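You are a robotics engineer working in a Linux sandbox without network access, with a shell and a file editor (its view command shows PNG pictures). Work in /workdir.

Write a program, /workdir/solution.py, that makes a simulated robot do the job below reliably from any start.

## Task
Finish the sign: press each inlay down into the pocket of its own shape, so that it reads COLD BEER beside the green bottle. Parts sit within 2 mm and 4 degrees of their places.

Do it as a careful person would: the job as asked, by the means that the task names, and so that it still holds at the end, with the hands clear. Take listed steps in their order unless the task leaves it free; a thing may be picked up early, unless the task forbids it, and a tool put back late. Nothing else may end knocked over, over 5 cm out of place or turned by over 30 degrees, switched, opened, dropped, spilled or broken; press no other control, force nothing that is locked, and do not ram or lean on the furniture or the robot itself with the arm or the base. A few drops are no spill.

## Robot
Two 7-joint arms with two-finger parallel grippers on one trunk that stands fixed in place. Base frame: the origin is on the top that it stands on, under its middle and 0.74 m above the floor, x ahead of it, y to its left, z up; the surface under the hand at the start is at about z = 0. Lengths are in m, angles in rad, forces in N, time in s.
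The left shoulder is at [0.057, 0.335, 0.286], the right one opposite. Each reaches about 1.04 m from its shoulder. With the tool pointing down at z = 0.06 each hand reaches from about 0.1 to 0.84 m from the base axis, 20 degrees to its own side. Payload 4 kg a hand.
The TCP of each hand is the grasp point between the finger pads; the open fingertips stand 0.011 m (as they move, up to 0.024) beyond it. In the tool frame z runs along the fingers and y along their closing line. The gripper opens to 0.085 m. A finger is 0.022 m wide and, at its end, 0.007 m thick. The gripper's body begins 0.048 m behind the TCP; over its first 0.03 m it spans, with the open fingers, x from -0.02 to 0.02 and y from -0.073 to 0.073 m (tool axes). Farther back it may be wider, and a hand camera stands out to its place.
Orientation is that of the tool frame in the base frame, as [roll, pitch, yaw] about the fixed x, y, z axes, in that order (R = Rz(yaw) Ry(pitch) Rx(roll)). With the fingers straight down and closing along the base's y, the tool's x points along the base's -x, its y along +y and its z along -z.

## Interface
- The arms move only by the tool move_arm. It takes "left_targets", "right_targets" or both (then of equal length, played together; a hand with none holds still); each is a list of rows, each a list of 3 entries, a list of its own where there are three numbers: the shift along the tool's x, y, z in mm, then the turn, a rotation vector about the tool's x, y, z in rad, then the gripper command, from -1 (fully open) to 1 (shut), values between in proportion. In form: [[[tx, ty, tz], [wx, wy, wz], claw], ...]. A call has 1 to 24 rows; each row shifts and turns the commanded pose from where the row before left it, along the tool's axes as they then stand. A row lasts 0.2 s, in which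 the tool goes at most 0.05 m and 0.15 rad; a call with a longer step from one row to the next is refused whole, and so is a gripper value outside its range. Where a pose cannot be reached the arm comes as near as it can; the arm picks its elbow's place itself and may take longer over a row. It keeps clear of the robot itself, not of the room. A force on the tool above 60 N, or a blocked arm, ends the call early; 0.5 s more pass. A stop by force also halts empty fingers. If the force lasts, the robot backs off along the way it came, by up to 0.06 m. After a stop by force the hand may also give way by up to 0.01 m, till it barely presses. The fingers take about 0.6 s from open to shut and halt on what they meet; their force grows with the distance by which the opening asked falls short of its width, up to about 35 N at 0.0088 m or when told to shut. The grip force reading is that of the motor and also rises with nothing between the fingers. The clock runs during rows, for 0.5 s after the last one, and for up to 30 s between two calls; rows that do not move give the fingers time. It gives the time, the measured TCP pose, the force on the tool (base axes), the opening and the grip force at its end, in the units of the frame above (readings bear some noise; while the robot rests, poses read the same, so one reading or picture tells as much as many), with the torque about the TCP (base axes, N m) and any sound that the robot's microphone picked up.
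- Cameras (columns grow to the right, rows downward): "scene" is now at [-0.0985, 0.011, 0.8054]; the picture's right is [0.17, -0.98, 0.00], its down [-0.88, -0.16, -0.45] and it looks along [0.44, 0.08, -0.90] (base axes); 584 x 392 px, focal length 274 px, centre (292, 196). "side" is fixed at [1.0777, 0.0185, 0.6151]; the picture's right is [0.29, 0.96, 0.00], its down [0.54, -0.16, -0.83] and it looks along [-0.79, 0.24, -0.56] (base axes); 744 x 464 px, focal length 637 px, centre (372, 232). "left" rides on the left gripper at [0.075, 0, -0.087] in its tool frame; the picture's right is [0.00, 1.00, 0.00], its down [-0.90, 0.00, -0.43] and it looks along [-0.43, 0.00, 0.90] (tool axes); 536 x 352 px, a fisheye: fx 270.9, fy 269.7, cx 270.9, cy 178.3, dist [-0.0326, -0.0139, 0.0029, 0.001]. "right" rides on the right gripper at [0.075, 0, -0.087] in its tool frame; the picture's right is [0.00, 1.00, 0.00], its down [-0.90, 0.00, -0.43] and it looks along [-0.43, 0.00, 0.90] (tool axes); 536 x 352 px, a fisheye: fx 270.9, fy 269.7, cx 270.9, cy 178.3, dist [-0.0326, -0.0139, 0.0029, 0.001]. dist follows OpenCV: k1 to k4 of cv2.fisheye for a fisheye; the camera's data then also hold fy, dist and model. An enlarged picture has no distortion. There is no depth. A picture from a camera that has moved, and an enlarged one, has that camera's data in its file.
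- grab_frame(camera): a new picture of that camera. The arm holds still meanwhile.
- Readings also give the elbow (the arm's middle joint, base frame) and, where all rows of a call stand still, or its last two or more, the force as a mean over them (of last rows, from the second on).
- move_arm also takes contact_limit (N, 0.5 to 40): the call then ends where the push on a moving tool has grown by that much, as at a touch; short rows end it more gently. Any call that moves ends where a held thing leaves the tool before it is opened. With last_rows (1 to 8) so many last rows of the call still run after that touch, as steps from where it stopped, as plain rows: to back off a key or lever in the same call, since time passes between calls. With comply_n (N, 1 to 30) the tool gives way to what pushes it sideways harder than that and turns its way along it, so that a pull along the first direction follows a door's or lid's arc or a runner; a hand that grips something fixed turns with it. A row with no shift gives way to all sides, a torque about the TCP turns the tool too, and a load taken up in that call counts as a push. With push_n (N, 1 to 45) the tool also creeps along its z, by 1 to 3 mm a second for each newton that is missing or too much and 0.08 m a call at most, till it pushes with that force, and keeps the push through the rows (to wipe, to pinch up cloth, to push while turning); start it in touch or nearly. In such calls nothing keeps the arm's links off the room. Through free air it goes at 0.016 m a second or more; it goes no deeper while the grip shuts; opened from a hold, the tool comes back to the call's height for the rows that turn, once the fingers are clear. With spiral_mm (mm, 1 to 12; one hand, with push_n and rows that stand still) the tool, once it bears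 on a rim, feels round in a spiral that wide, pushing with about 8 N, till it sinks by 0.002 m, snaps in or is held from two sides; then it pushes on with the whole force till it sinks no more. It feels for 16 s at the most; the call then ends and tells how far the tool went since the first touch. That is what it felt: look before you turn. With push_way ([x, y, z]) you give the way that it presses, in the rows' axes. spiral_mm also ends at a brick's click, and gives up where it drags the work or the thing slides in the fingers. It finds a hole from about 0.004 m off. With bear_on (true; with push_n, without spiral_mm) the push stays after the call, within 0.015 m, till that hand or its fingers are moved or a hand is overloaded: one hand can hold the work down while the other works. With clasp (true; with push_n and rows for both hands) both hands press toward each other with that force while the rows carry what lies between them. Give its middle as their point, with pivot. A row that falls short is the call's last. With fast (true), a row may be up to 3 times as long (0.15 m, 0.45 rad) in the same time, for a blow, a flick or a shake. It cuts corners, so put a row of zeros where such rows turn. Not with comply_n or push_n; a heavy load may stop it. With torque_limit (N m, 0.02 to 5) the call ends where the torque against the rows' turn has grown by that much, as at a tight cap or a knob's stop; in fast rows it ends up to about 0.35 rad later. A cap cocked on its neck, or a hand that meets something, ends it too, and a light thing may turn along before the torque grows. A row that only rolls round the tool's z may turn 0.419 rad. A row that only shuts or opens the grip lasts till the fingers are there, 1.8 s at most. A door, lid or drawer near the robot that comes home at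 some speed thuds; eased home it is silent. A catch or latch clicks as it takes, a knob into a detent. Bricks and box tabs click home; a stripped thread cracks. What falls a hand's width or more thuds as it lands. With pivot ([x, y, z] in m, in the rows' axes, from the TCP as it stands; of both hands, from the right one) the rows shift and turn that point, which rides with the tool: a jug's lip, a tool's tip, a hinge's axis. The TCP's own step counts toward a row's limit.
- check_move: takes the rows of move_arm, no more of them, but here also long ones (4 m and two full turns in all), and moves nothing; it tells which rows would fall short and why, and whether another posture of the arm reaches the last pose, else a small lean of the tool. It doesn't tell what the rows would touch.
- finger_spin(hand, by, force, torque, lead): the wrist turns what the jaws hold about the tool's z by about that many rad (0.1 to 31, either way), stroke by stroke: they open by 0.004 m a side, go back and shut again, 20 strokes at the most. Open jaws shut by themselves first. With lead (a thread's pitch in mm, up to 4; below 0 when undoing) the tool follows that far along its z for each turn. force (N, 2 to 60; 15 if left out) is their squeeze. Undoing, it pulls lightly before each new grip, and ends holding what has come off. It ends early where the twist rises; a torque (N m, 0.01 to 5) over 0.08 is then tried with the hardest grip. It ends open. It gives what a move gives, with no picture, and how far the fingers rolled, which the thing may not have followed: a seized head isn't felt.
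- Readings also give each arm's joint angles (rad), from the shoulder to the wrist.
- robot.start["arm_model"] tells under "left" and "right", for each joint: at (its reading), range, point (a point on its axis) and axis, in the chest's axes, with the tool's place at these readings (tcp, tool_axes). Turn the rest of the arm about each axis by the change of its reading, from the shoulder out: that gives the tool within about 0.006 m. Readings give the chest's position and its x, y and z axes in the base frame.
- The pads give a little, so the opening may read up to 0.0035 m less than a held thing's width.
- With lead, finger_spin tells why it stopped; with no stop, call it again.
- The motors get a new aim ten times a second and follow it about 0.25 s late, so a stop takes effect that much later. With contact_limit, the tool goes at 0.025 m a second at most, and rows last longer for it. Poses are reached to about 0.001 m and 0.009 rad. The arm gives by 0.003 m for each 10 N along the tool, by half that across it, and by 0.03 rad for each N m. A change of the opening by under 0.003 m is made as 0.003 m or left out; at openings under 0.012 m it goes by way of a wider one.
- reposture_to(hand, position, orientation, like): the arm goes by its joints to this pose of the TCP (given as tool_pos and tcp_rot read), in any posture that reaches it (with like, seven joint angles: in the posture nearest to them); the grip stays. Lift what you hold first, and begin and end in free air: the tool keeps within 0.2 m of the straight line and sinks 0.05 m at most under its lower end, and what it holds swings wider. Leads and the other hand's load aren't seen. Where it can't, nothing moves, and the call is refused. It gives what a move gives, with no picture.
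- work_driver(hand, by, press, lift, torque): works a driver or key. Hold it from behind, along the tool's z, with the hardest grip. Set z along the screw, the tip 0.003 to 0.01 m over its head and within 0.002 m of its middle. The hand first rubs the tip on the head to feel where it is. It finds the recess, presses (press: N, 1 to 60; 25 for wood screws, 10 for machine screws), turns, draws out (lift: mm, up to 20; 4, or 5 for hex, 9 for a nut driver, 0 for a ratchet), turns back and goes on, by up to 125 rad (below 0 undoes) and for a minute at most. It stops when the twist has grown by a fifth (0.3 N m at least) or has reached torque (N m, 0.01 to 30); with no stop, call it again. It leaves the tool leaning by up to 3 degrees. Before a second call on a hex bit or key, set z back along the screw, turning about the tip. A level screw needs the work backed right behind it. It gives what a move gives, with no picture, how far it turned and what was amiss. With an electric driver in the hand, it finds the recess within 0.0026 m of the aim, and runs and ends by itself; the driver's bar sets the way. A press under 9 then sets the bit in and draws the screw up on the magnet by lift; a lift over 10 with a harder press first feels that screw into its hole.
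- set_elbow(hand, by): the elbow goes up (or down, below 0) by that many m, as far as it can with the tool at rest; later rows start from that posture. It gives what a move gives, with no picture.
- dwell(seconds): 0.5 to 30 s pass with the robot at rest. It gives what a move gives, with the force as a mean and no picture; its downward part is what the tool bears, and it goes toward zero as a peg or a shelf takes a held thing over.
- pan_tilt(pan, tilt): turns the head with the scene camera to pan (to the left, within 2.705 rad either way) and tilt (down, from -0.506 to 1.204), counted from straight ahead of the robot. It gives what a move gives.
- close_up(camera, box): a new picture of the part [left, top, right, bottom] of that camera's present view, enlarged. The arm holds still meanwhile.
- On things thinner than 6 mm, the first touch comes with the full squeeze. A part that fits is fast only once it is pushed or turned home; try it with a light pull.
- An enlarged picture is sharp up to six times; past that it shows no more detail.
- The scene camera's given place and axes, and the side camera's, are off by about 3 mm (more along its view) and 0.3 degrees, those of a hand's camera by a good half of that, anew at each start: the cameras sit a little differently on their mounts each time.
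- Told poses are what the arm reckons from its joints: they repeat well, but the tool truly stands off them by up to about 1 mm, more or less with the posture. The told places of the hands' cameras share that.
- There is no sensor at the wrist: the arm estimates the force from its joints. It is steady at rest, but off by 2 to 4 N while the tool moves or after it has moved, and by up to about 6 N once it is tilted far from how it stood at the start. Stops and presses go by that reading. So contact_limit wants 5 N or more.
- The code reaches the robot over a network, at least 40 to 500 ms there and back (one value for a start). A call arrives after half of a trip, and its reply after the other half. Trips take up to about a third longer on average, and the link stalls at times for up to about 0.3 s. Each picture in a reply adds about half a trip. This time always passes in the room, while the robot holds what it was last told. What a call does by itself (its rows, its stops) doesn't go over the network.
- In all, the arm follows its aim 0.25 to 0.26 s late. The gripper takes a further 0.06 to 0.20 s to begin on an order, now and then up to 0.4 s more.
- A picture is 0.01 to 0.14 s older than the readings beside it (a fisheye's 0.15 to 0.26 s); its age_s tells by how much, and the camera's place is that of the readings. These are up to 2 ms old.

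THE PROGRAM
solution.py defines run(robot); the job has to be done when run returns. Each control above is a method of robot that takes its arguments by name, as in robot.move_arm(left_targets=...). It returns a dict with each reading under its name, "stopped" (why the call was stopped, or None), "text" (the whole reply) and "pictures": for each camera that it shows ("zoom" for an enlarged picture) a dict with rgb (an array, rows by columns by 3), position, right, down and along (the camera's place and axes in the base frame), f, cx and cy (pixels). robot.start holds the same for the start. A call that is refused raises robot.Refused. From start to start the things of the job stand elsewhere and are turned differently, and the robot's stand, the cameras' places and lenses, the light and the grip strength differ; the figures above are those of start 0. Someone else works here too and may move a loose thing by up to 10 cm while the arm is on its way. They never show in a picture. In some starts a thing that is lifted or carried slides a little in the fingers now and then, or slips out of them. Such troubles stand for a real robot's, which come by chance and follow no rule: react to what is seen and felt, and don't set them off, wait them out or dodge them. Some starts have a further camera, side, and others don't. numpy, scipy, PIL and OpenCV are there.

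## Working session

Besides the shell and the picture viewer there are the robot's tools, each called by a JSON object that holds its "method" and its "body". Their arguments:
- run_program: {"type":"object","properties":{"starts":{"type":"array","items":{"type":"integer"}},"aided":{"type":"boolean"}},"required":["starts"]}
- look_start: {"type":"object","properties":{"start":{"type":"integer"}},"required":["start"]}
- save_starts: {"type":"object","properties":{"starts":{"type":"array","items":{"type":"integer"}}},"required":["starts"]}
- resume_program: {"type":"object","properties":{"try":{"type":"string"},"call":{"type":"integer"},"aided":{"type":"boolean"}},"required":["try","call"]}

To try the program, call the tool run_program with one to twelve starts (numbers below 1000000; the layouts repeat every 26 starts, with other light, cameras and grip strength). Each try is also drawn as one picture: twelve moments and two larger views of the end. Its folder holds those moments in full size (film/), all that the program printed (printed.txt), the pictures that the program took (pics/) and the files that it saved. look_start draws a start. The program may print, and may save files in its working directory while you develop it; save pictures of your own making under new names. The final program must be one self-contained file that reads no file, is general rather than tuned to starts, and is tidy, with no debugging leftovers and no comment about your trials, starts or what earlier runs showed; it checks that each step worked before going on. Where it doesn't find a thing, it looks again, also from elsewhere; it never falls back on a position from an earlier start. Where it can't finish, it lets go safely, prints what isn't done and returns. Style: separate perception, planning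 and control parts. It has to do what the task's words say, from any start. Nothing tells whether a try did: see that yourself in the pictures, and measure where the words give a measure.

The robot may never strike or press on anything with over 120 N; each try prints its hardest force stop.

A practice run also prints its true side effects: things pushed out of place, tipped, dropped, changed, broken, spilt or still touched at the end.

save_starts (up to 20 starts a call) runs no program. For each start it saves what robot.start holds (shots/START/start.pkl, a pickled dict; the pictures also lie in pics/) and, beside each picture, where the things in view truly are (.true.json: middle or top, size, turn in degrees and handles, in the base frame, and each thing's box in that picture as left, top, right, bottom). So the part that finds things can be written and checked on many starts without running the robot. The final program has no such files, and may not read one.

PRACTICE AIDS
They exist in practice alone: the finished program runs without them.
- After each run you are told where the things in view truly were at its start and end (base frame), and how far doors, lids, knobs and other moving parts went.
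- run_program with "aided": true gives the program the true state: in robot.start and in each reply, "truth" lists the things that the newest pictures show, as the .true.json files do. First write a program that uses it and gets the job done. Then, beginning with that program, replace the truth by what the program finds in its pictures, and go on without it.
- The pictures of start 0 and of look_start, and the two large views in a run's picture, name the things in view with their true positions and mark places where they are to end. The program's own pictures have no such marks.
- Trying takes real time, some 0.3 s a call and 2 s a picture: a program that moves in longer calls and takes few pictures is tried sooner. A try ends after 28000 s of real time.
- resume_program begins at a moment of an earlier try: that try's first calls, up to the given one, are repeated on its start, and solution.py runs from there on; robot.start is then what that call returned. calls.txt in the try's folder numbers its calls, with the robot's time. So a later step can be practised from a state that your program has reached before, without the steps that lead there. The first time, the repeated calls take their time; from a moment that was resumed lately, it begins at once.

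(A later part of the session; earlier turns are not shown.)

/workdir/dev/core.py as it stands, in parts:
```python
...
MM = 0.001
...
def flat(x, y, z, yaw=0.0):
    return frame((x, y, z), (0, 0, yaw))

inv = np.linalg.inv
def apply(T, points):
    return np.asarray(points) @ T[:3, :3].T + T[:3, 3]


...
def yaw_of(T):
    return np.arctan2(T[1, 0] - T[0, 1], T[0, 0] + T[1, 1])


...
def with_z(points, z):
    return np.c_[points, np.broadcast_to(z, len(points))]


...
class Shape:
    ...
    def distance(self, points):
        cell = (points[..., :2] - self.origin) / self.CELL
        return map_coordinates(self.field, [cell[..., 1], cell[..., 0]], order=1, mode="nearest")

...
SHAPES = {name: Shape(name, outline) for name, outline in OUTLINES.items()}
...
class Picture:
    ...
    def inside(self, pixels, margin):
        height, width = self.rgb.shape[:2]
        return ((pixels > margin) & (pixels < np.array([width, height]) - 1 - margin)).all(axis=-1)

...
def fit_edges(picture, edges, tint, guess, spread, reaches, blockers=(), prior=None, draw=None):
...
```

```bash
cd /workdir; diff dev/core.py solution.py | head -120; cat dev/base.py | sed -n 1,140p
```

```text
309a310,331
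> 
> import pickle
> def run(robot):
>     np.set_printoptions(precision=3,suppress=True,linewidth=200)
>     log={}
>     arms={h:Arm(robot,h) for h in('left','right')}
>     for h,az,s in(('left',1.3,1),('right',-0.15,-1)):
>         a=arms[h]
>         T=flat(0.06+0.38*np.cos(az),s*0.33+0.38*np.sin(az),0.25,az-s*0.0-0.8)@FINGERS_DOWN
>         if h=='right': T=flat(*T[:3,3],-1.0)@FINGERS_DOWN
>         else: T=flat(*T[:3,3],0.3)@FINGERS_DOWN
>         print(h,a.move(T),a.pose[:3,3],a.reply[h+'_joint angles'],a.reply[h+'_elbow'])
>     r=robot.pan_tilt(pan=0.15,tilt=1.15)
>     full=robot.grab_frame(camera='scene')
>     log['truth']=full['truth']
>     pic=Picture(full['pictures']['scene']); log['full']=pic.lens
>     def zoom(x0,x1,y0,y1):
>         q=pic.pixels(np.array([(x,y,0) for x in(x0,x1) for y in (y0,y1)]))
>         return robot.close_up(camera='scene',box=[int(v) for v in (*np.maximum(q.min(0),0),*np.minimum(q.max(0),[584,392]))])['pictures']['zoom']
>     log['all']=zoom(0.0,0.6,-0.33,0.45)
>     log['tiles']=[zoom(x0,x1,y0,y1) for x0,x1 in((0,0.36),(0.24,0.6)) for y0,y1 in((-0.35,0.12),(-0.02,0.45))]
>     pickle.dump(log,open('log.pkl','wb'))
import numpy as np, pickle, time, cv2
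from scipy.spatial.transform import Rotation as Rot
CAM=np.array([0.075,0,-0.087])
def pose_of(r, hand):
    return np.array(r[hand+'_tool_pos']), Rot.from_euler('xyz', r[hand+'_tcp_rot']).as_matrix()

def down(yaw, pitch=0.0):
    R = Rot.from_euler('z', yaw).as_matrix() @ np.diag([-1.,1.,-1.])
    return R @ Rot.from_euler('y', pitch).as_matrix()

def project(c,P):
    P=np.atleast_2d(P)-c['position']
    x,y,z=P@c['right'],P@c['down'],P@c['along']
    if c.get('model')=='fisheye':
        r=np.hypot(x,y); th=np.arctan2(r,z); k=c['dist']
        d=th*(1+k[0]*th**2+k[1]*th**4+k[2]*th**6+k[3]*th**8)/np.maximum(r,1e-12)
        return np.c_[c['cx']+c['f']*x*d,c['cy']+c['fy']*y*d]
    return np.c_[c['cx']+c['f']*x/z,c['cy']+c['f']*y/z]

def rectify(c,centre,half,res,z,yaw=0.0):
    hx,hy=(half,half) if np.isscalar(half) else half
    u=np.arange(-hx,hx,res)+res/2; v=np.arange(-hy,hy,res)+res/2
    U,V=np.meshgrid(u,-v)
    cs,sn=np.cos(yaw),np.sin(yaw)
    P=np.c_[centre[0]+cs*U.ravel()-sn*V.ravel(),centre[1]+sn*U.ravel()+cs*V.ravel(),np.full(U.size,z)]
    q=project(c,P).astype(np.float32)-0.5
    return cv2.remap(c['rgb'],q[:,0].reshape(U.shape),q[:,1].reshape(U.shape),cv2.INTER_CUBIC)

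class Arm:
    def __init__(s, robot, hand):
        s.robot=robot; s.hand=hand; s.r=robot.start
        s.p,s.R=pose_of(robot.start,hand); s.claw=-1.0
        s.cam={k:v for k,v in robot.start['pictures'][hand].items() if k!='rgb'} if hand in robot.start.get('pictures',{}) else dict(f=270.9,fy=269.7,cx=270.9,cy=178.3,dist=[-0.0326,-0.0139,0.0029,0.001],model='fisheye')
    def rows(s,p,R,step=0.045,turn=0.14):
        rv=Rot.from_matrix(s.R.T@R).as_rotvec()
        n=int(max(1,np.ceil(np.linalg.norm(p-s.p)/step),np.ceil(np.linalg.norm(rv)/turn)))
        out=[]; Rc=s.R.copy()
        for i in range(n):
            out.append([list(map(float,Rc.T@(p-s.p)/n*1000)), list(map(float,rv/n)), s.claw])
            Rc=Rc@Rot.from_rotvec(rv/n).as_matrix()
        return out
    def go(s,p,R,step=0.045,**kw):
        p=np.array(p,float)
        rows=s.rows(p,R,step)
        for i in range(0,len(rows),24):
            s.r=s.robot.move_arm(**{s.hand+'_targets':rows[i:i+24]},**kw)
        s.p,s.R=p,R
        q,Q=pose_of(s.r,s.hand)
        if np.linalg.norm(q-p)>0.004 or s.r['stopped']:
            print('SHORT',s.hand,p,q,s.r['stopped'],[l for l in s.r['text'].split('\n') if not l.startswith(('left_','right_','chest','head','clock'))]); s.p,s.R=q,Q
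        return s.r
    def zoom(s,pts):
        p,R=pose_of(s.r,s.hand)
        c=dict(s.cam,position=p+R@CAM,right=R@[0,1,0],down=R@[-0.9026,0,-0.4305],along=R@[-0.4305,0,0.9026])
        q=project(c,pts); lo=np.maximum(q.min(0),0); hi=np.minimum(q.max(0),[536,352])
        box=[int(lo[0]),int(lo[1]),int(np.ceil(hi[0])),int(np.ceil(hi[1]))]
        return s.robot.close_up(camera=s.hand,box=box)['pictures']['zoom']
def square(c,h,z=0.018):
    hx,hy=(h,h) if np.isscalar(h) else h
    return np.array([[c[0]+a*hx,c[1]+b*hy,z] for a in(-1,0,1) for b in(-1,0,1)])
```

```bash
cd /workdir; cat > dev/v4.py <<'E'
import pickle, numpy as np, cv2
from PIL import Image
ims=[]
for s in range(1,13):
    L=pickle.load(open(f'runs/007_start{s}/log.pkl','rb'))
    ims.append(L['all']['rgb'])
    if s==1:
        print(L['truth']); print({k:v for k,v in L['all'].items() if k!='rgb'}, L['all']['rgb'].shape)
        for t in L['tiles']: print(t['f'],t['rgb'].shape)
h=max(i.shape[0] for i in ims); w=max(i.shape[1] for i in ims)
M=np.zeros((h*4,w*3,3),np.uint8)
for k,i in enumerate(ims): M[(k//3)*h:(k//3)*h+i.shape[0],(k%3)*w:(k%3)*w+i.shape[1]]=i
Image.fromarray(M).save('m0.png')
E
python3 dev/v4.py
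```

```text
[{'name': 'letter-c inlay', 'centre': [0.455, 0.226, 0.009], 'size': [0.038, 0.048, 0.018], 'yaw': 136.0, 'tilt': 0, 'foot_top_z': [0.0, 0.018]}, {'name': 'letter-o inlay', 'centre': [0.131, -0.109, 0.009], 'size': [0.038, 0.048, 0.018], 'yaw': 78.0, 'tilt': 0, 'foot_top_z': [0.0, 0.018]}, {'name': 'letter-l inlay', 'centre': [0.388, 0.31, 0.009], 'size': [0.038, 0.048, 0.018], 'yaw': 97.0, 'tilt': 0, 'foot_top_z': [0.0, 0.018]}, {'name': 'letter-d inlay', 'centre': [0.412, -0.048, 0.009], 'size': [0.038, 0.048, 0.018], 'yaw': -128.0, 'tilt': 0, 'foot_top_z': [0.0, 0.018]}, {'name': 'letter-b inlay', 'centre': [0.271, 0.353, 0.009], 'size': [0.038, 0.048, 0.018], 'yaw': -30.0, 'tilt': 0, 'foot_top_z': [0.0, 0.018]}, {'name': 'letter-e inlay', 'centre': [0.487, -0.019, 0.009], 'size': [0.038, 0.048, 0.018], 'yaw': 161.0, 'tilt': 0, 'foot_top_z': [0.0, 0.018]}, {'name': 'letter-e inlay', 'centre': [0.433, 0.131, 0.009], 'size': [0.038, 0.048, 0.018], 'yaw': -161.0, 'tilt': 0, 'foot_top_z': [0.0, 0.018]}, {'name': 'letter-r inlay', 'centre': [0.393, -0.199, 0.009], 'size': [0.038, 0.048, 0.018], 'yaw': 12.0, 'tilt': 0, 'foot_top_z': [0.0, 0.018]}, {'name': 'bottle-shaped inlay', 'centre': [0.117, 0.216, 0.009], 'size': [0.034, 0.12, 0.018], 'yaw': 52.0, 'tilt': 0, 'foot_top_z': [0.0, 0.018]}, {'name': 'handle hoop', 'centre': [0.185, -0.448, 0.041], 'size': [0.137, 0.095, 0.07], 'yaw': 0.0, 'tilt': 3, 'foot_top_z': [0.002, 0.079]}]
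{'position': array([-0.1011,  0.0088,  0.8028]), 'right': array([ 0.1482, -0.989 ,  0.    ]), 'down': array([-0.9032, -0.1353, -0.4074]), 'along': array([ 0.4029,  0.0604, -0.9133]), 'f': 541.2, 'cx': 310.0, 'cy': 191.3, 'age_s': 0.044} (392, 584, 3)
800.2 (392, 584, 3)
836.0 (392, 584, 3)
991.4 (392, 584, 3)
1037.3 (392, 584, 3)
```

View /workdir/m0.png

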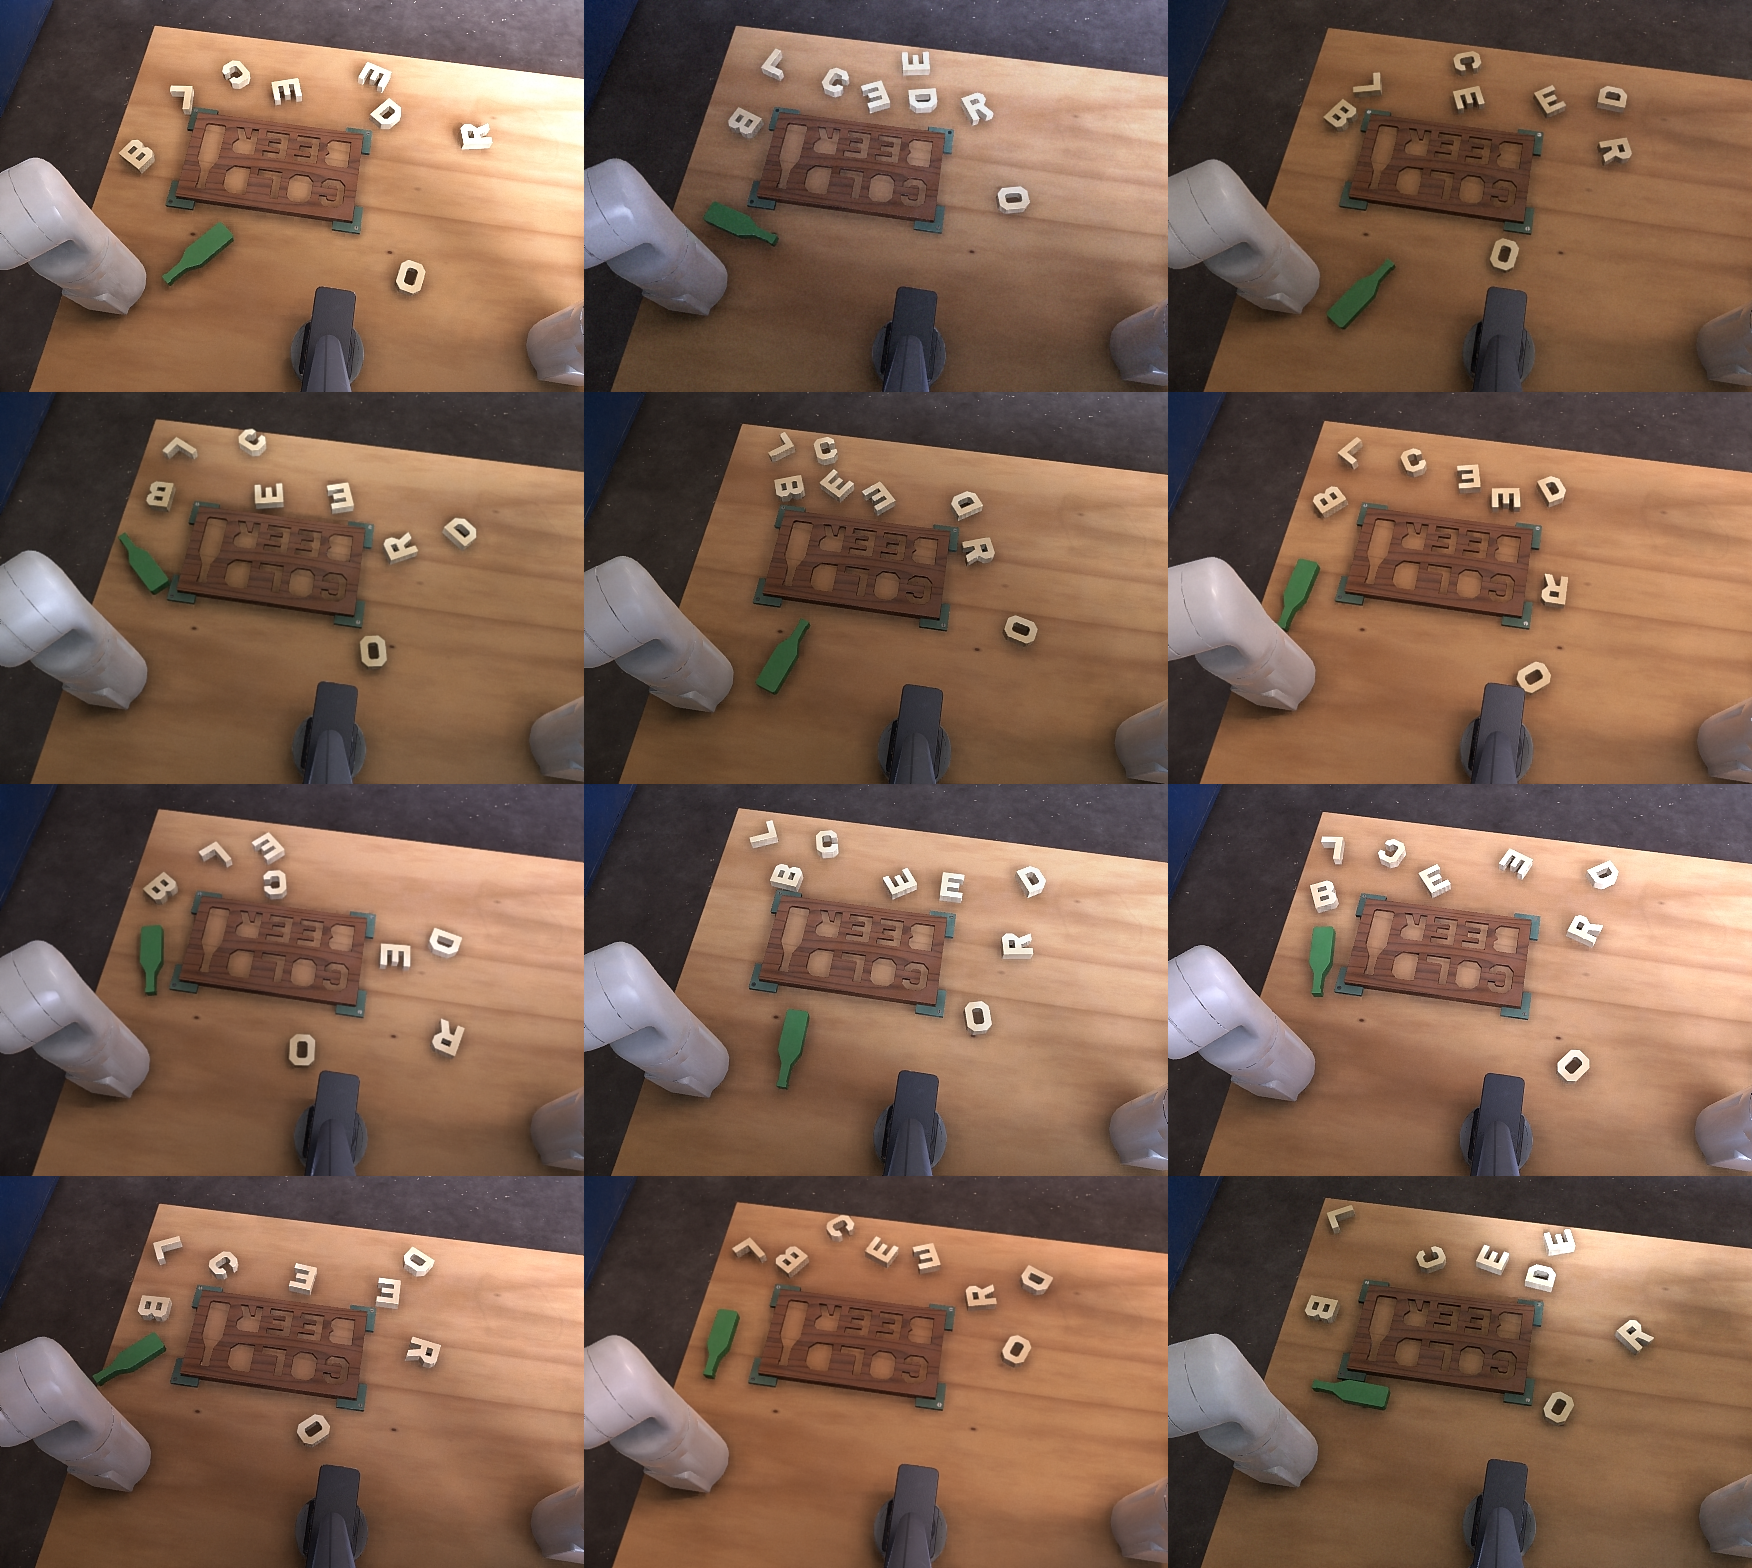

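View /workdir/runs/006_start0/pics/004_zoom.png

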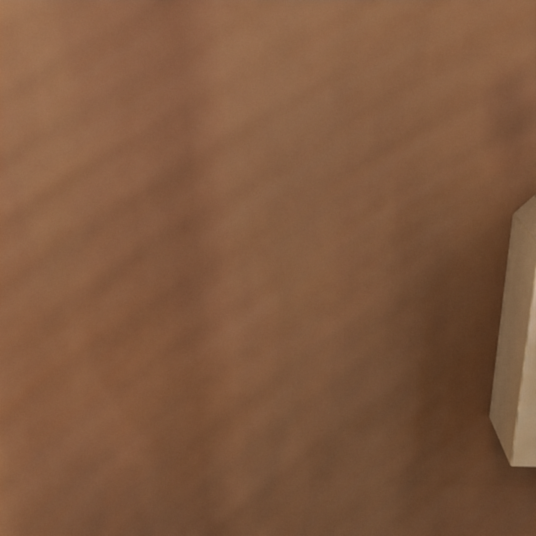

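```bash
cd /workdir; cat > dev/det.py <<'E'
from core import *
from functools import lru_cache

def top_view(picture, tint, centre, half, cell):
    xs, ys = (centre[i] + np.arange(-half[i], half[i], cell) for i in (0, 1))
    points = np.stack([*np.meshgrid(xs, ys), np.full((len(ys), len(xs)), centre[2])], axis=-1)
    pixels = np.float32(picture.pixels(points))
    scale = np.median(np.linalg.norm(np.diff(pixels, axis=1), axis=-1))
    image = cv2.GaussianBlur(picture.rgb @ tint, (0, 0), 0.5 * scale)
    view = cv2.remap(image, pixels, None, cv2.INTER_LINEAR, borderMode=cv2.BORDER_REPLICATE)
    slope = np.dstack(np.gradient(view)[::-1]) * picture.inside(pixels, 1)[..., None]
    return points, np.float32(slope / np.hypot(np.linalg.norm(slope, axis=-1, keepdims=True), 4))

def stencil(points, normals, yaw, cell, radius):
    turn = flat(0, 0, 0, yaw)[:2, :2]
    at = np.int32(np.round(points @ turn.T / cell)) + radius
    image = np.zeros((2 * radius + 1, 2 * radius + 1, 2), np.float32)
    np.add.at(image, (at[:, 1], at[:, 0]), -normals @ turn.T / len(points))
    return image

def match(slopes, points, normals, cell):
    radius = int(np.linalg.norm(points, axis=1).max() / cell) + 1
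    padded = np.pad(slopes, ((radius, radius), (radius, radius), (0, 0)))
    best, yaws = np.full(slopes.shape[:2], -1.0), np.zeros(slopes.shape[:2])
    for yaw in np.linspace(0, 2 * np.pi, 4 * radius, endpoint=False):
        score = cv2.matchTemplate(padded, stencil(points, normals, yaw, cell, radius), cv2.TM_CCORR)
        yaws[score > best] = yaw
        best = np.maximum(best, score)
    return best, yaws
E
cat > dev/t1.py <<'E'
import sys; sys.path.insert(0,'dev')
from det import *
import pickle,time
from scipy.ndimage import maximum_filter
np.set_printoptions(precision=3,suppress=True,linewidth=200)
for s in (1,6,10,12):
    L=pickle.load(open(f'runs/007_start{s}/log.pkl','rb'))
    pic=Picture(L['all']); t=time.time()
    res={}
    for name,sh in SHAPES.items():
        pts,sl=top_view(pic,sh.tint,(0.3,0.05,0.018),(0.3,0.4),0.002)
        b,y=match(sl,sh.points,sh.normals,0.002)
        res[name]=(b,y)
    print(s,time.time()-t)
    mask=np.ones(b.shape,bool)
    for th in L['truth']:
        if 'inlay' not in th['name']: continue
        near=np.linalg.norm(pts[...,:2]-th['centre'][:2],axis=-1)<0.008
        mask&=np.linalg.norm(pts[...,:2]-th['centre'][:2],axis=-1)>0.04
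        print(th['name'][:8],th['yaw'],{n:(round(float(b[near].max()),2),int(np.degrees(y[near][b[near].argmax()]))) for n,(b,y) in res.items()})
    print('else',{n:round(float(b[mask].max()),2) for n,(b,y) in res.items()})
E
python3 dev/t1.py
```

```text
1 6.471536874771118
letter-c 136.0 {'C': (0.96, 138), 'O': (0.92, 131), 'L': (0.78, 131), 'D': (0.88, 131), 'B': (0.73, 126), 'E': (0.58, 126), 'R': (0.59, 317), 'bottle': (0.38, 313)}
letter-o 78.0 {'C': (0.9, 76), 'O': (0.99, 76), 'L': (0.69, 258), 'D': (0.91, 78), 'B': (0.73, 78), 'E': (0.52, 258), 'R': (0.61, 270), 'bottle': (0.3, 255)}
letter-l 97.0 {'C': (0.54, 96), 'O': (0.5, 96), 'L': (0.96, 96), 'D': (0.54, 90), 'B': (0.48, 96), 'E': (0.48, 96), 'R': (0.51, 281), 'bottle': (0.41, 316)}
letter-d -128.0 {'C': (0.84, 228), 'O': (0.92, 48), 'L': (0.82, 228), 'D': (0.96, 234), 'B': (0.78, 234), 'E': (0.62, 54), 'R': (0.64, 54), 'bottle': (0.35, 284)}
letter-b -30.0 {'C': (0.81, 332), 'O': (0.88, 152), 'L': (0.8, 149), 'D': (0.88, 330), 'B': (0.96, 330), 'E': (0.84, 330), 'R': (0.8, 335), 'bottle': (0.22, 304)}
letter-e 161.0 {'C': (0.64, 173), 'O': (0.6, 159), 'L': (0.85, 162), 'D': (0.64, 342), 'B': (0.75, 162), 'E': (0.96, 162), 'R': (0.67, 162), 'bottle': (0.28, 200)}
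letter-e -161.0 {'C': (0.63, 214), 'O': (0.59, 27), 'L': (0.86, 108), 'D': (0.62, 24), 'B': (0.73, 203), 'E': (0.94, 198), 'R': (0.65, 198), 'bottle': (0.32, 226)}
letter-r 12.0 {'C': (0.61, 173), 'O': (0.63, 173), 'L': (0.7, 185), 'D': (0.59, 174), 'B': (0.68, 0), 'E': (0.62, 12), 'R': (0.87, 12), 'bottle': (0.3, 220)}
bottle-s 52.0 {'C': (0.33, 228), 'O': (0.34, 48), 'L': (0.36, 29), 'D': (0.3, 234), 'B': (0.26, 54), 'E': (0.23, 101), 'R': (0.28, 54), 'bottle': (0.95, 52)}
else {'C': 0.57, 'O': 0.51, 'L': 0.67, 'D': 0.51, 'B': 0.59, 'E': 0.69, 'R': 0.5, 'bottle': 0.59}
6 6.322917222976685
letter-c -58.0 {'C': (0.97, 304), 'O': (0.88, 124), 'L': (0.77, 306), 'D': (0.84, 299), 'B': (0.72, 299), 'E': (0.57, 294), 'R': (0.59, 306), 'bottle': (0.24, 304)}
letter-o 38.0 {'C': (0.89, 221), 'O': (0.98, 34), 'L': (0.68, 216), 'D': (0.91, 41), 'B': (0.77, 36), 'E': (0.55, 216), 'R': (0.63, 221), 'bottle': (0.29, 243)}
letter-l -123.0 {'C': (0.6, 235), 'O': (0.42, 62), 'L': (0.96, 239), 'D': (0.46, 239), 'B': (0.46, 234), 'E': (0.62, 239), 'R': (0.39, 59), 'bottle': (0.29, 264)}
letter-d -58.0 {'C': (0.87, 304), 'O': (0.96, 124), 'L': (0.79, 306), 'D': (0.98, 306), 'B': (0.78, 299), 'E': (0.62, 126), 'R': (0.64, 126), 'bottle': (0.28, 272)}
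letter-b 46.0 {'C': (0.82, 48), 'O': (0.87, 48), 'L': (0.81, 48), 'D': (0.87, 48), 'B': (0.96, 48), 'E': (0.86, 48), 'R': (0.81, 48), 'bottle': (0.21, 270)}
letter-e -170.0 {'C': (0.68, 180), 'O': (0.64, 6), 'L': (0.86, 192), 'D': (0.68, 12), 'B': (0.78, 185), 'E': (0.96, 192), 'R': (0.7, 192), 'bottle': (0.23, 348)}
letter-e 104.0 {'C': (0.67, 110), 'O': (0.63, 103), 'L': (0.87, 108), 'D': (0.68, 281), 'B': (0.81, 101), 'E': (0.96, 101), 'R': (0.72, 108), 'bottle': (0.32, 278)}
letter-r 89.0 {'C': (0.65, 83), 'O': (0.66, 83), 'L': (0.77, 263), 'D': (0.66, 258), 'B': (0.79, 83), 'E': (0.71, 90), 'R': (0.97, 90), 'bottle': (0.28, 52)}
bottle-s 85.0 {'C': (0.33, 83), 'O': (0.36, 83), 'L': (0.36, 78), 'D': (0.34, 83), 'B': (0.32, 90), 'E': (0.26, 83), 'R': (0.36, 83), 'bottle': (0.92, 84)}
else {'C': 0.53, 'O': 0.5, 'L': 0.68, 'D': 0.52, 'B': 0.55, 'E': 0.66, 'R': 0.47, 'bottle': 0.57}
10 6.169547080993652
letter-c -130.0 {'C': (0.96, 228), 'O': (0.86, 48), 'L': (0.73, 228), 'D': (0.81, 48), 'B': (0.75, 228), 'E': (0.62, 216), 'R': (0.56, 228), 'bottle': (0.37, 267)}
letter-o 43.0 {'C': (0.89, 41), 'O': (0.99, 41), 'L': (0.74, 228), 'D': (0.93, 41), 'B': (0.78, 41), 'E': (0.6, 221), 'R': (0.63, 234), 'bottle': (0.25, 55)}
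letter-l -152.0 {'C': (0.6, 207), 'O': (0.4, 117), 'L': (0.96, 210), 'D': (0.45, 203), 'B': (0.44, 203), 'E': (0.6, 210), 'R': (0.47, 299), 'bottle': (0.24, 246)}
letter-d 149.0 {'C': (0.86, 145), 'O': (0.95, 145), 'L': (0.81, 149), 'D': (0.96, 149), 'B': (0.79, 149), 'E': (0.65, 330), 'R': (0.67, 330), 'bottle': (0.33, 325)}
letter-b -178.0 {'C': (0.79, 186), 'O': (0.84, 6), 'L': (0.78, 185), 'D': (0.83, 180), 'B': (0.96, 180), 'E': (0.85, 180), 'R': (0.77, 185), 'bottle': (0.19, 107)}
letter-e 84.0 {'C': (0.68, 96), 'O': (0.61, 96), 'L': (0.88, 83), 'D': (0.66, 276), 'B': (0.81, 83), 'E': (0.97, 83), 'R': (0.74, 90), 'bottle': (0.3, 275)}
letter-e 90.0 {'C': (0.77, 96), 'O': (0.66, 96), 'L': (0.86, 90), 'D': (0.7, 276), 'B': (0.84, 90), 'E': (0.96, 90), 'R': (0.73, 90), 'bottle': (0.33, 72)}
letter-r 170.0 {'C': (0.65, 166), 'O': (0.67, 166), 'L': (0.81, 348), 'D': (0.68, 167), 'B': (0.79, 167), 'E': (0.69, 167), 'R': (0.97, 167), 'bottle': (0.23, 328)}
bottle-s 46.0 {'C': (0.31, 20), 'O': (0.28, 13), 'L': (0.36, 24), 'D': (0.27, 24), 'B': (0.29, 12), 'E': (0.29, 18), 'R': (0.35, 24), 'bottle': (0.87, 46)}
else {'C': 0.59, 'O': 0.52, 'L': 0.73, 'D': 0.54, 'B': 0.67, 'E': 0.82, 'R': 0.57, 'bottle': 0.52}
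12 6.034124135971069
letter-c 32.0 {'C': (0.97, 34), 'O': (0.87, 34), 'L': (0.8, 36), 'D': (0.83, 24), 'B': (0.7, 24), 'E': (0.59, 24), 'R': (0.59, 36), 'bottle': (0.18, 34)}
letter-o 67.0 {'C': (0.89, 249), 'O': (0.98, 69), 'L': (0.7, 59), 'D': (0.91, 65), 'B': (0.74, 252), 'E': (0.53, 258), 'R': (0.58, 258), 'bottle': (0.25, 148)}
letter-l -148.0 {'C': (0.49, 207), 'O': (0.45, 124), 'L': (0.96, 210), 'D': (0.47, 306), 'B': (0.44, 299), 'E': (0.56, 216), 'R': (0.54, 299), 'bottle': (0.21, 264)}
letter-d -8.0 {'C': (0.85, 353), 'O': (0.94, 166), 'L': (0.78, 348), 'D': (0.97, 353), 'B': (0.81, 348), 'E': (0.65, 167), 'R': (0.67, 180), 'bottle': (0.29, 258)}
letter-b 176.0 {'C': (0.8, 0), 'O': (0.86, 0), 'L': (0.82, 353), 'D': (0.86, 174), 'B': (0.97, 174), 'E': (0.85, 174), 'R': (0.83, 180), 'bottle': (0.21, 354)}
letter-e 20.0 {'C': (0.51, 6), 'O': (0.48, 20), 'L': (0.7, 294), 'D': (0.52, 192), 'B': (0.64, 12), 'E': (0.81, 18), 'R': (0.55, 114), 'bottle': (0.27, 313)}
letter-e -15.0 {'C': (0.66, 332), 'O': (0.56, 159), 'L': (0.84, 348), 'D': (0.63, 167), 'B': (0.79, 348), 'E': (0.96, 342), 'R': (0.71, 348), 'bottle': (0.24, 232)}
letter-r -42.0 {'C': (0.67, 311), 'O': (0.69, 131), 'L': (0.79, 131), 'D': (0.69, 131), 'B': (0.78, 312), 'E': (0.71, 317), 'R': (0.97, 317), 'bottle': (0.24, 284)}
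bottle-s -3.0 {'C': (0.21, 117), 'O': (0.21, 166), 'L': (0.27, 185), 'D': (0.27, 167), 'B': (0.24, 90), 'E': (0.3, 270), 'R': (0.3, 203), 'bottle': (0.94, 357)}
else {'C': 0.61, 'O': 0.51, 'L': 0.71, 'D': 0.51, 'B': 0.51, 'E': 0.58, 'R': 0.47, 'bottle': 0.57}
```

```bash
cd /workdir; cat > dev/det.py <<'E'
from core import *
from scipy import fft

def slope_map(picture, tint, centre, half, cell):
    xs, ys = (centre[i] + np.arange(-half[i], half[i], cell) for i in (0, 1))
    places = np.stack([*np.meshgrid(xs, ys), np.full((len(ys), len(xs)), centre[2])], axis=-1)
    pixels = np.float32(picture.pixels(places))
    scale = np.median(np.linalg.norm(np.diff(pixels, axis=1), axis=-1))
    image = cv2.GaussianBlur(picture.rgb @ tint, (0, 0), 0.5 * scale)
    dy, dx = np.gradient(cv2.remap(image, pixels, None, cv2.INTER_LINEAR, borderMode=cv2.BORDER_REPLICATE))
    return places, np.complex64((dx + 1j * dy) / np.sqrt(dx ** 2 + dy ** 2 + 16) * picture.inside(pixels, 1))

def match_outline(slopes, points, normals, cell):
    points, normals = (v[:, 0] + 1j * v[:, 1] for v in (points / cell, normals))
    radius = int(abs(points).max()) + 1
    size = [fft.next_fast_len(n + radius) for n in slopes.shape]
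    spectrum = fft.fft2(slopes, size)
    best, yaws = np.zeros(slopes.shape), np.zeros(slopes.shape)
    for yaw in np.linspace(0, 2 * np.pi, 4 * radius, endpoint=False):
        turn = np.exp(1j * yaw)
        at = np.round(points * turn)
        stencil = np.zeros(size, np.complex64)
        np.add.at(stencil, (at.imag.astype(int), at.real.astype(int)), -normals * turn / len(points))
        score = fft.ifft2(spectrum * fft.fft2(stencil).conj()).real[:best.shape[0], :best.shape[1]]
        yaws[score > best] = yaw
        best = np.maximum(best, score)
    return best, yaws

def colours(picture, shape, pose):
    inner, outer = (picture.pixels(apply(pose, with_z(shape.points + shape.normals * d, 0))) for d in (-3*MM, 5*MM))
    out=[]
    for px in (inner, outer):
        c=np.stack([map_coordinates(picture.rgb[...,k], px.T[::-1], order=1, mode='nearest') for k in range(3)],1)
        out.append(np.median(c,axis=0))
    return out

def find_inlays(picture, centre, half, cell, dbg=False):
    maps = {}
    for shape in SHAPES.values():
        places, slopes = slope_map(picture, shape.tint, centre, half, cell)
        maps[shape] = match_outline(slopes, shape.points, shape.normals, cell)
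    merit = np.max([(score - 0.6) * len(shape.points) for shape, (score, _) in maps.items()], axis=0)
    found = []
    while merit.max() > 0:
        peak = places[np.unravel_index(merit.argmax(), merit.shape)]
        near = np.linalg.norm(places - peak, axis=-1) < 5 * MM
        top = max(score[near].max() for score, _ in maps.values())
        options = []
        for shape, (score, yaws) in maps.items():
            i = score[near].argmax()
            if score[near][i] > top - 0.12:
                for flip in (0, np.pi):
                    guess = flat(*places[near][i], yaws[near][i] + flip)
                    fit = fit_edges(picture, shape.edges, shape.tint, guess, [.005, .005, 1e-4, 1e-3, 1e-3, 0.1], [0.003, 0.002, 0.001, 0.0005])
                    options.append((fit.count * (3 - 2 / max(fit.support, 0.1)), shape, fit))
        options.sort(key=lambda o: -o[0])
        _, shape, fit = options[0]
        merit[(shape.distance(apply(inv(fit.pose), places)) < 16 * MM) | near] = 0
        found.append((shape, fit, top, [(o[1].name, int(o[0])) for o in options[:3]], colours(picture, shape, fit.pose)))
    return found
E
cat > dev/t1.py <<'E'
import sys; sys.path.insert(0,'dev')
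from det import *
import pickle,time
np.set_printoptions(precision=2,suppress=True,linewidth=200)
for sh in SHAPES.values():
    if sh.name!='bottle': sh.tint=np.float32([0,.4,.6])
for s in range(1,13):
    L=pickle.load(open(f'runs/007_start{s}/log.pkl','rb'))
    pic=Picture(L['all']); t=time.time()
    F=find_inlays(pic,(0.3,0.05,0.018),(0.3,0.4),0.002)
    print(s,round(time.time()-t,1),len(F))
    for shape,fit,top,opts,(ci,co) in F:
        th=min(L['truth'],key=lambda t:np.linalg.norm(fit.pose[:2,3]-t['centre'][:2]))
        d=fit.pose[:2,3]-th['centre'][:2]
        dy=(np.degrees(yaw_of(fit.pose))-th['yaw']+180)%360-180
        if shape.name=='O': dy=(dy+90)%180-90
        ok=np.linalg.norm(d)<0.012 and th['name'].replace('letter-','')[0]==shape.name[0].lower() and abs(dy)<3
        if not ok and (fit.support>0.6) or ok and (fit.support<0.93 or (opts[0][1]-opts[1][1]<30 and shape.name!='O')) or s==1:
            print('  ','OK ' if ok else 'BAD',shape.name,'sup %.2f top %.2f'%(fit.support,top),d*1000,round(dy,1),opts,'pale %.2f %.2f'%(ci[2]/ci[0],co[2]/co[0]),'green %.2f'%(ci[1]/ci[0]),'lum %.2f'%(ci[1]/co[1]))
E
python3 dev/t1.py
```

```text
1 1.8 13
   OK  bottle sup 0.68 top 0.95 [ 0.34 -0.97] -0.8 [('bottle', 6), ('bottle', -332)] pale 0.96 0.45 green 1.47 lum 1.61
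   BAD L sup 0.96 top 0.96 [-2.67 -0.18] 0.0 [('L', 138), ('E', 124), ('E', -4)] pale 0.96 0.66 green 0.99 lum 1.32
   OK  B sup 1.00 top 0.96 [-0.2  -1.43] 0.0 [('B', 229), ('B', 130), ('O', 127)] pale 0.72 0.55 green 0.86 lum 2.08
   OK  E sup 1.00 top 0.94 [-1.59 -1.23] 0.2 [('E', 244), ('L', 145), ('E', 94)] pale 0.90 0.60 green 0.98 lum 2.11
   OK  D sup 0.90 top 0.96 [-2.88 -0.19] 0.1 [('D', 149), ('O', 64), ('O', 64)] pale 0.95 0.64 green 0.99 lum 1.83
   OK  O sup 1.00 top 0.99 [-0.54  1.13] 0.2 [('O', 196), ('O', 196), ('D', 149)] pale 0.76 0.51 green 0.90 lum 2.32
   OK  C sup 0.93 top 0.96 [-1.44 -1.85] 0.2 [('C', 143), ('O', 130), ('O', 130)] pale 0.87 0.60 green 0.97 lum 1.60
   OK  R sup 0.93 top 0.88 [-2.79  1.46] -0.5 [('R', 175), ('R', -140)] pale 0.99 0.66 green 1.00 lum 1.37
   OK  L sup 0.76 top 0.96 [-0.77 -1.62] 0.2 [('L', 42), ('L', -130)] pale 0.76 0.53 green 0.90 lum 1.96
   BAD L sup 0.78 top 0.67 [-116.05   -2.13] -109.4 [('L', 52), ('E', -13), ('B', -52)] pale 0.53 0.52 green 0.71 lum 1.20
   BAD L sup 0.81 top 0.63 [-116.37  -53.7 ] -109.5 [('L', 69), ('B', 37), ('E', 36)] pale 0.52 0.51 green 0.70 lum 1.16
   BAD L sup 0.66 top 0.64 [-77.16  93.13] -73.9 [('L', -4), ('L', -193)] pale 0.87 0.76 green 0.89 lum 1.31
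   BAD L sup 0.48 top 0.61 [ 77.03 104.74] -75.8 [('L', -88), ('L', -122)] pale 1.06 0.63 green 1.18 lum 1.18
2 2.1 16
   OK  bottle sup 0.90 top 0.95 [-2.1  4.6] 0.7 [('bottle', 183), ('bottle', -361)] pale 1.19 0.60 green 1.69 lum 1.43
   BAD E sup 0.79 top 0.80 [-105.43   17.72] -26.5 [('E', 91), ('L', 54), ('B', 48)] pale 0.65 0.60 green 0.75 lum 1.37
   BAD L sup 0.74 top 0.77 [-105.38  -34.43] -27.3 [('L', 37), ('B', 6), ('E', 0)] pale 0.65 0.58 green 0.76 lum 1.41
   BAD L sup 0.94 top 0.73 [  90.93 -149.58] -74.2 [('L', 130), ('L', -212)] pale 0.65 0.60 green 0.75 lum 1.34
   BAD C sup 0.83 top 0.71 [-14.85 161.62] 75.8 [('C', 89), ('O', 46), ('O', 46)] pale 0.65 0.59 green 0.75 lum 1.25
   BAD L sup 0.66 top 0.64 [-108.28   -2.86] -102.6 [('L', -4), ('L', -25), ('C', -28)] pale 0.65 0.58 green 0.77 lum 1.44
   BAD R sup 0.66 top 0.63 [-124.85   -5.4 ] -163.6 [('R', -2), ('C', -63), ('C', -153)] pale 0.66 0.62 green 0.76 lum 1.37
   BAD L sup 0.61 top 0.68 [ 11.89 -31.02] 176.5 [('L', -29), ('L', -208)] pale 0.74 0.70 green 0.83 lum 1.18
3 1.6 10
   OK  bottle sup 0.55 top 0.94 [ 2.2  -6.01] 0.0 [('bottle', -95), ('bottle', -365)] pale 0.91 0.46 green 1.47 lum 1.45
   BAD L sup 0.69 top 0.64 [-19.17  91.02] 100.2 [('L', 12), ('L', -236)] pale 0.83 0.70 green 0.88 lum 1.41
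4 1.6 10
   OK  C sup 0.99 top 0.97 [-2.94 -2.88] -1.1 [('C', 176), ('O', 162), ('O', 162)] pale 0.79 0.66 green 0.92 lum 1.81
   BAD L sup 0.64 top 0.64 [-211.67  -35.32] 21.5 [('L', -14), ('L', -200)] pale 0.94 0.78 green 0.94 lum 1.38
5 1.8 11
   OK  bottle sup 0.60 top 0.94 [-7.5  -4.94] 0.5 [('bottle', -53), ('bottle', -355)] pale 0.98 0.45 green 1.54 lum 1.55
   BAD O sup 1.00 top 0.97 [-9.4  -5.09] -0.2 [('O', 196), ('O', 196), ('C', 182)] pale 0.73 0.62 green 0.87 lum 1.66
   BAD L sup 0.70 top 0.61 [-104.47    6.38] -41.5 [('L', 15), ('E', -4), ('B', -64)] pale 0.52 0.53 green 0.71 lum 1.18
   BAD L sup 0.61 top 0.62 [-82.96  92.67] 87.4 [('L', -29), ('L', -254)] pale 0.88 0.75 green 0.90 lum 1.34
6 1.8 13
   OK  bottle sup 0.59 top 0.92 [-5.34 -2.9 ] -0.7 [('bottle', -59), ('bottle', -395)] pale 0.93 0.46 green 1.49 lum 1.42
   BAD O sup 0.98 top 0.97 [-5.73 -2.91] 0.0 [('O', 186), ('O', 186), ('C', 182)] pale 0.69 0.54 green 0.84 lum 1.78
   BAD E sup 0.75 top 0.64 [-105.6    87.21] -96.6 [('E', 63), ('L', -25), ('B', -62)] pale 0.48 0.50 green 0.66 lum 1.19
   BAD L sup 0.65 top 0.66 [-156.47  -40.79] -105.3 [('L', -7), ('L', -238)] pale 0.82 0.71 green 0.85 lum 1.40
   BAD L sup 0.68 top 0.60 [-106.     35.05] -99.9 [('L', 4), ('E', -13), ('D', -48)] pale 0.47 0.49 green 0.66 lum 1.19
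7 2.1 15
   OK  bottle sup 0.58 top 0.95 [ 0.98 -3.15] -1.0 [('bottle', -65), ('bottle', -395)] pale 1.03 0.51 green 1.57 lum 1.51
   OK  C sup 0.99 top 0.98 [ 0.63 -3.93] -0.9 [('C', 179), ('O', 166), ('O', 166)] pale 0.82 0.67 green 0.90 lum 2.00
   BAD L sup 0.69 top 0.76 [-91.1  -79.54] -14.0 [('L', 12), ('E', -11), ('B', -34)] pale 0.59 0.54 green 0.72 lum 1.31
   BAD E sup 0.77 top 0.75 [-90.54 -27.98] -13.7 [('E', 79), ('L', 49), ('B', 9)] pale 0.58 0.55 green 0.72 lum 1.31
   BAD L sup 0.91 top 0.65 [125.96  66.27] 172.9 [('L', 118), ('L', -229)] pale 0.56 0.54 green 0.71 lum 1.24
   BAD C sup 0.75 top 0.63 [-54.45  87.97] -93.8 [('C', 47), ('O', 10), ('O', 10)] pale 0.59 0.54 green 0.72 lum 1.24
   BAD L sup 0.66 top 0.62 [-195.66  -19.12] -126.9 [('L', -2), ('L', -227)] pale 0.91 0.76 green 0.89 lum 1.46
   BAD C sup 0.64 top 0.60 [17.51 88.  ] -93.7 [('C', -12), ('C', -16), ('L', -22)] pale 0.60 0.54 green 0.73 lum 1.41
8 1.8 15
   OK  bottle sup 0.61 top 0.96 [0.24 3.14] -0.5 [('bottle', -44), ('bottle', -317)] pale 1.10 0.54 green 1.60 lum 1.48
   BAD O sup 1.00 top 0.96 [-0.    0.75] 0.7 [('O', 196), ('O', 196), ('C', 182)] pale 0.87 0.72 green 0.95 lum 1.59
   BAD E sup 0.76 top 0.80 [-104.46   54.59] 55.1 [('E', 66), ('B', 12), ('E', -44)] pale 0.63 0.57 green 0.75 lum 1.35
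   BAD L sup 0.75 top 0.76 [-105.23    2.87] 54.3 [('L', 40), ('E', -8), ('B', -52)] pale 0.63 0.57 green 0.75 lum 1.29
   BAD L sup 0.91 top 0.74 [143.04 -64.37] -1.2 [('L', 115), ('L', -221)] pale 0.61 0.58 green 0.74 lum 1.29
   BAD C sup 0.82 top 0.70 [ 49.29 107.67] 164.2 [('C', 85), ('O', 76), ('O', 76)] pale 0.62 0.57 green 0.75 lum 1.27
   BAD L sup 0.68 top 0.71 [ 9.64 77.8 ] 74.1 [('L', 7), ('L', -113)] pale 1.21 0.67 green 1.22 lum 0.92
9 1.8 14
   OK  bottle sup 0.61 top 0.96 [-3.51 -2.81] 0.1 [('bottle', -44), ('bottle', -361)] pale 1.13 0.59 green 1.61 lum 1.40
   OK  E sup 0.84 top 0.95 [-4.69 -1.4 ] 0.2 [('E', 130), ('L', 111), ('E', 36)] pale 0.98 0.72 green 0.99 lum 1.65
   OK  C sup 1.00 top 0.97 [-3.46 -2.85] -0.4 [('C', 182), ('O', 181), ('O', 181)] pale 0.94 0.66 green 0.99 lum 1.61
   OK  D sup 0.89 top 0.90 [-4.54 -0.51] 0.1 [('D', 144), ('O', 64), ('O', 64)] pale 0.99 0.76 green 1.00 lum 1.40
   BAD E sup 0.68 top 0.84 [-105.73  -87.96] 140.6 [('E', 9), ('E', -68)] pale 0.63 0.56 green 0.75 lum 1.41
   BAD L sup 0.79 top 0.73 [-105.91  -36.18] 140.7 [('L', 58), ('E', 27), ('B', 6)] pale 0.62 0.59 green 0.74 lum 1.24
   BAD L sup 0.93 top 0.76 [-176.97  -36.51] 140.8 [('L', 124), ('L', -224)] pale 0.63 0.59 green 0.74 lum 1.37
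   BAD C sup 0.75 top 0.70 [118.88 124.71] 38.2 [('C', 47), ('O', 0), ('O', 0)] pale 0.62 0.58 green 0.75 lum 1.23
   BAD L sup 0.74 top 0.60 [ -12.8  -100.38] 170.6 [('L', 34), ('L', -61)] pale 0.55 0.56 green 0.66 lum 1.04
10 1.7 12
   OK  E sup 0.89 top 0.97 [-2.32 -5.49] -0.1 [('E', 166), ('L', 145), ('E', 73)] pale 0.79 0.71 green 0.88 lum 2.05
   OK  D sup 0.90 top 0.97 [-2.65 -5.52] 0.1 [('D', 152), ('O', 82), ('O', 82)] pale 0.92 0.66 green 0.99 lum 1.73
   BAD O sup 0.96 top 0.96 [-2.27 -6.35] -0.3 [('O', 171), ('O', 171), ('C', 166)] pale 0.76 0.58 green 0.86 lum 2.03
   BAD E sup 0.68 top 0.76 [-99.56 -33.38] 6.1 [('E', 7), ('B', -11), ('B', -68)] pale 0.56 0.50 green 0.70 lum 1.36
   BAD E sup 0.76 top 0.67 [-99.59  18.32] 5.9 [('E', 69), ('L', 45), ('B', 9)] pale 0.56 0.52 green 0.70 lum 1.26
   BAD L sup 0.93 top 0.68 [99.02 77.12] 46.9 [('L', 127), ('L', -224)] pale 0.54 0.53 green 0.69 lum 1.28
11 1.5 10
   OK  bottle sup 0.63 top 0.92 [-1.92  3.46] -0.7 [('bottle', -28), ('bottle', -380)] pale 0.87 0.43 green 1.42 lum 1.47
   BAD L sup 0.65 top 0.65 [-213.18  -36.13] -110.4 [('L', -7), ('L', -266)] pale 0.78 0.69 green 0.82 lum 1.40
12 1.6 11
   OK  bottle sup 0.91 top 0.94 [ 4.63 -2.52] 0.5 [('bottle', 189), ('bottle', -359)] pale 1.03 0.59 green 1.57 lum 1.82
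   OK  C sup 1.00 top 0.97 [ 6.57 -1.53] -0.1 [('C', 182), ('O', 177), ('O', 177)] pale 0.74 0.58 green 0.89 lum 2.15
   OK  E sup 0.84 top 0.84 [ 8.21 -1.84] 0.7 [('E', 127), ('E', 30)] pale 0.99 0.73 green 1.00 lum 1.54
   BAD L sup 0.79 top 0.65 [22.61 63.9 ] -70.5 [('L', 61), ('L', -245)] pale 1.02 0.54 green 1.15 lum 1.05
   BAD L sup 0.64 top 0.64 [-126.97   49.02] -17.7 [('L', -14), ('L', -167)] pale 0.93 0.78 green 0.92 lum 1.39
```

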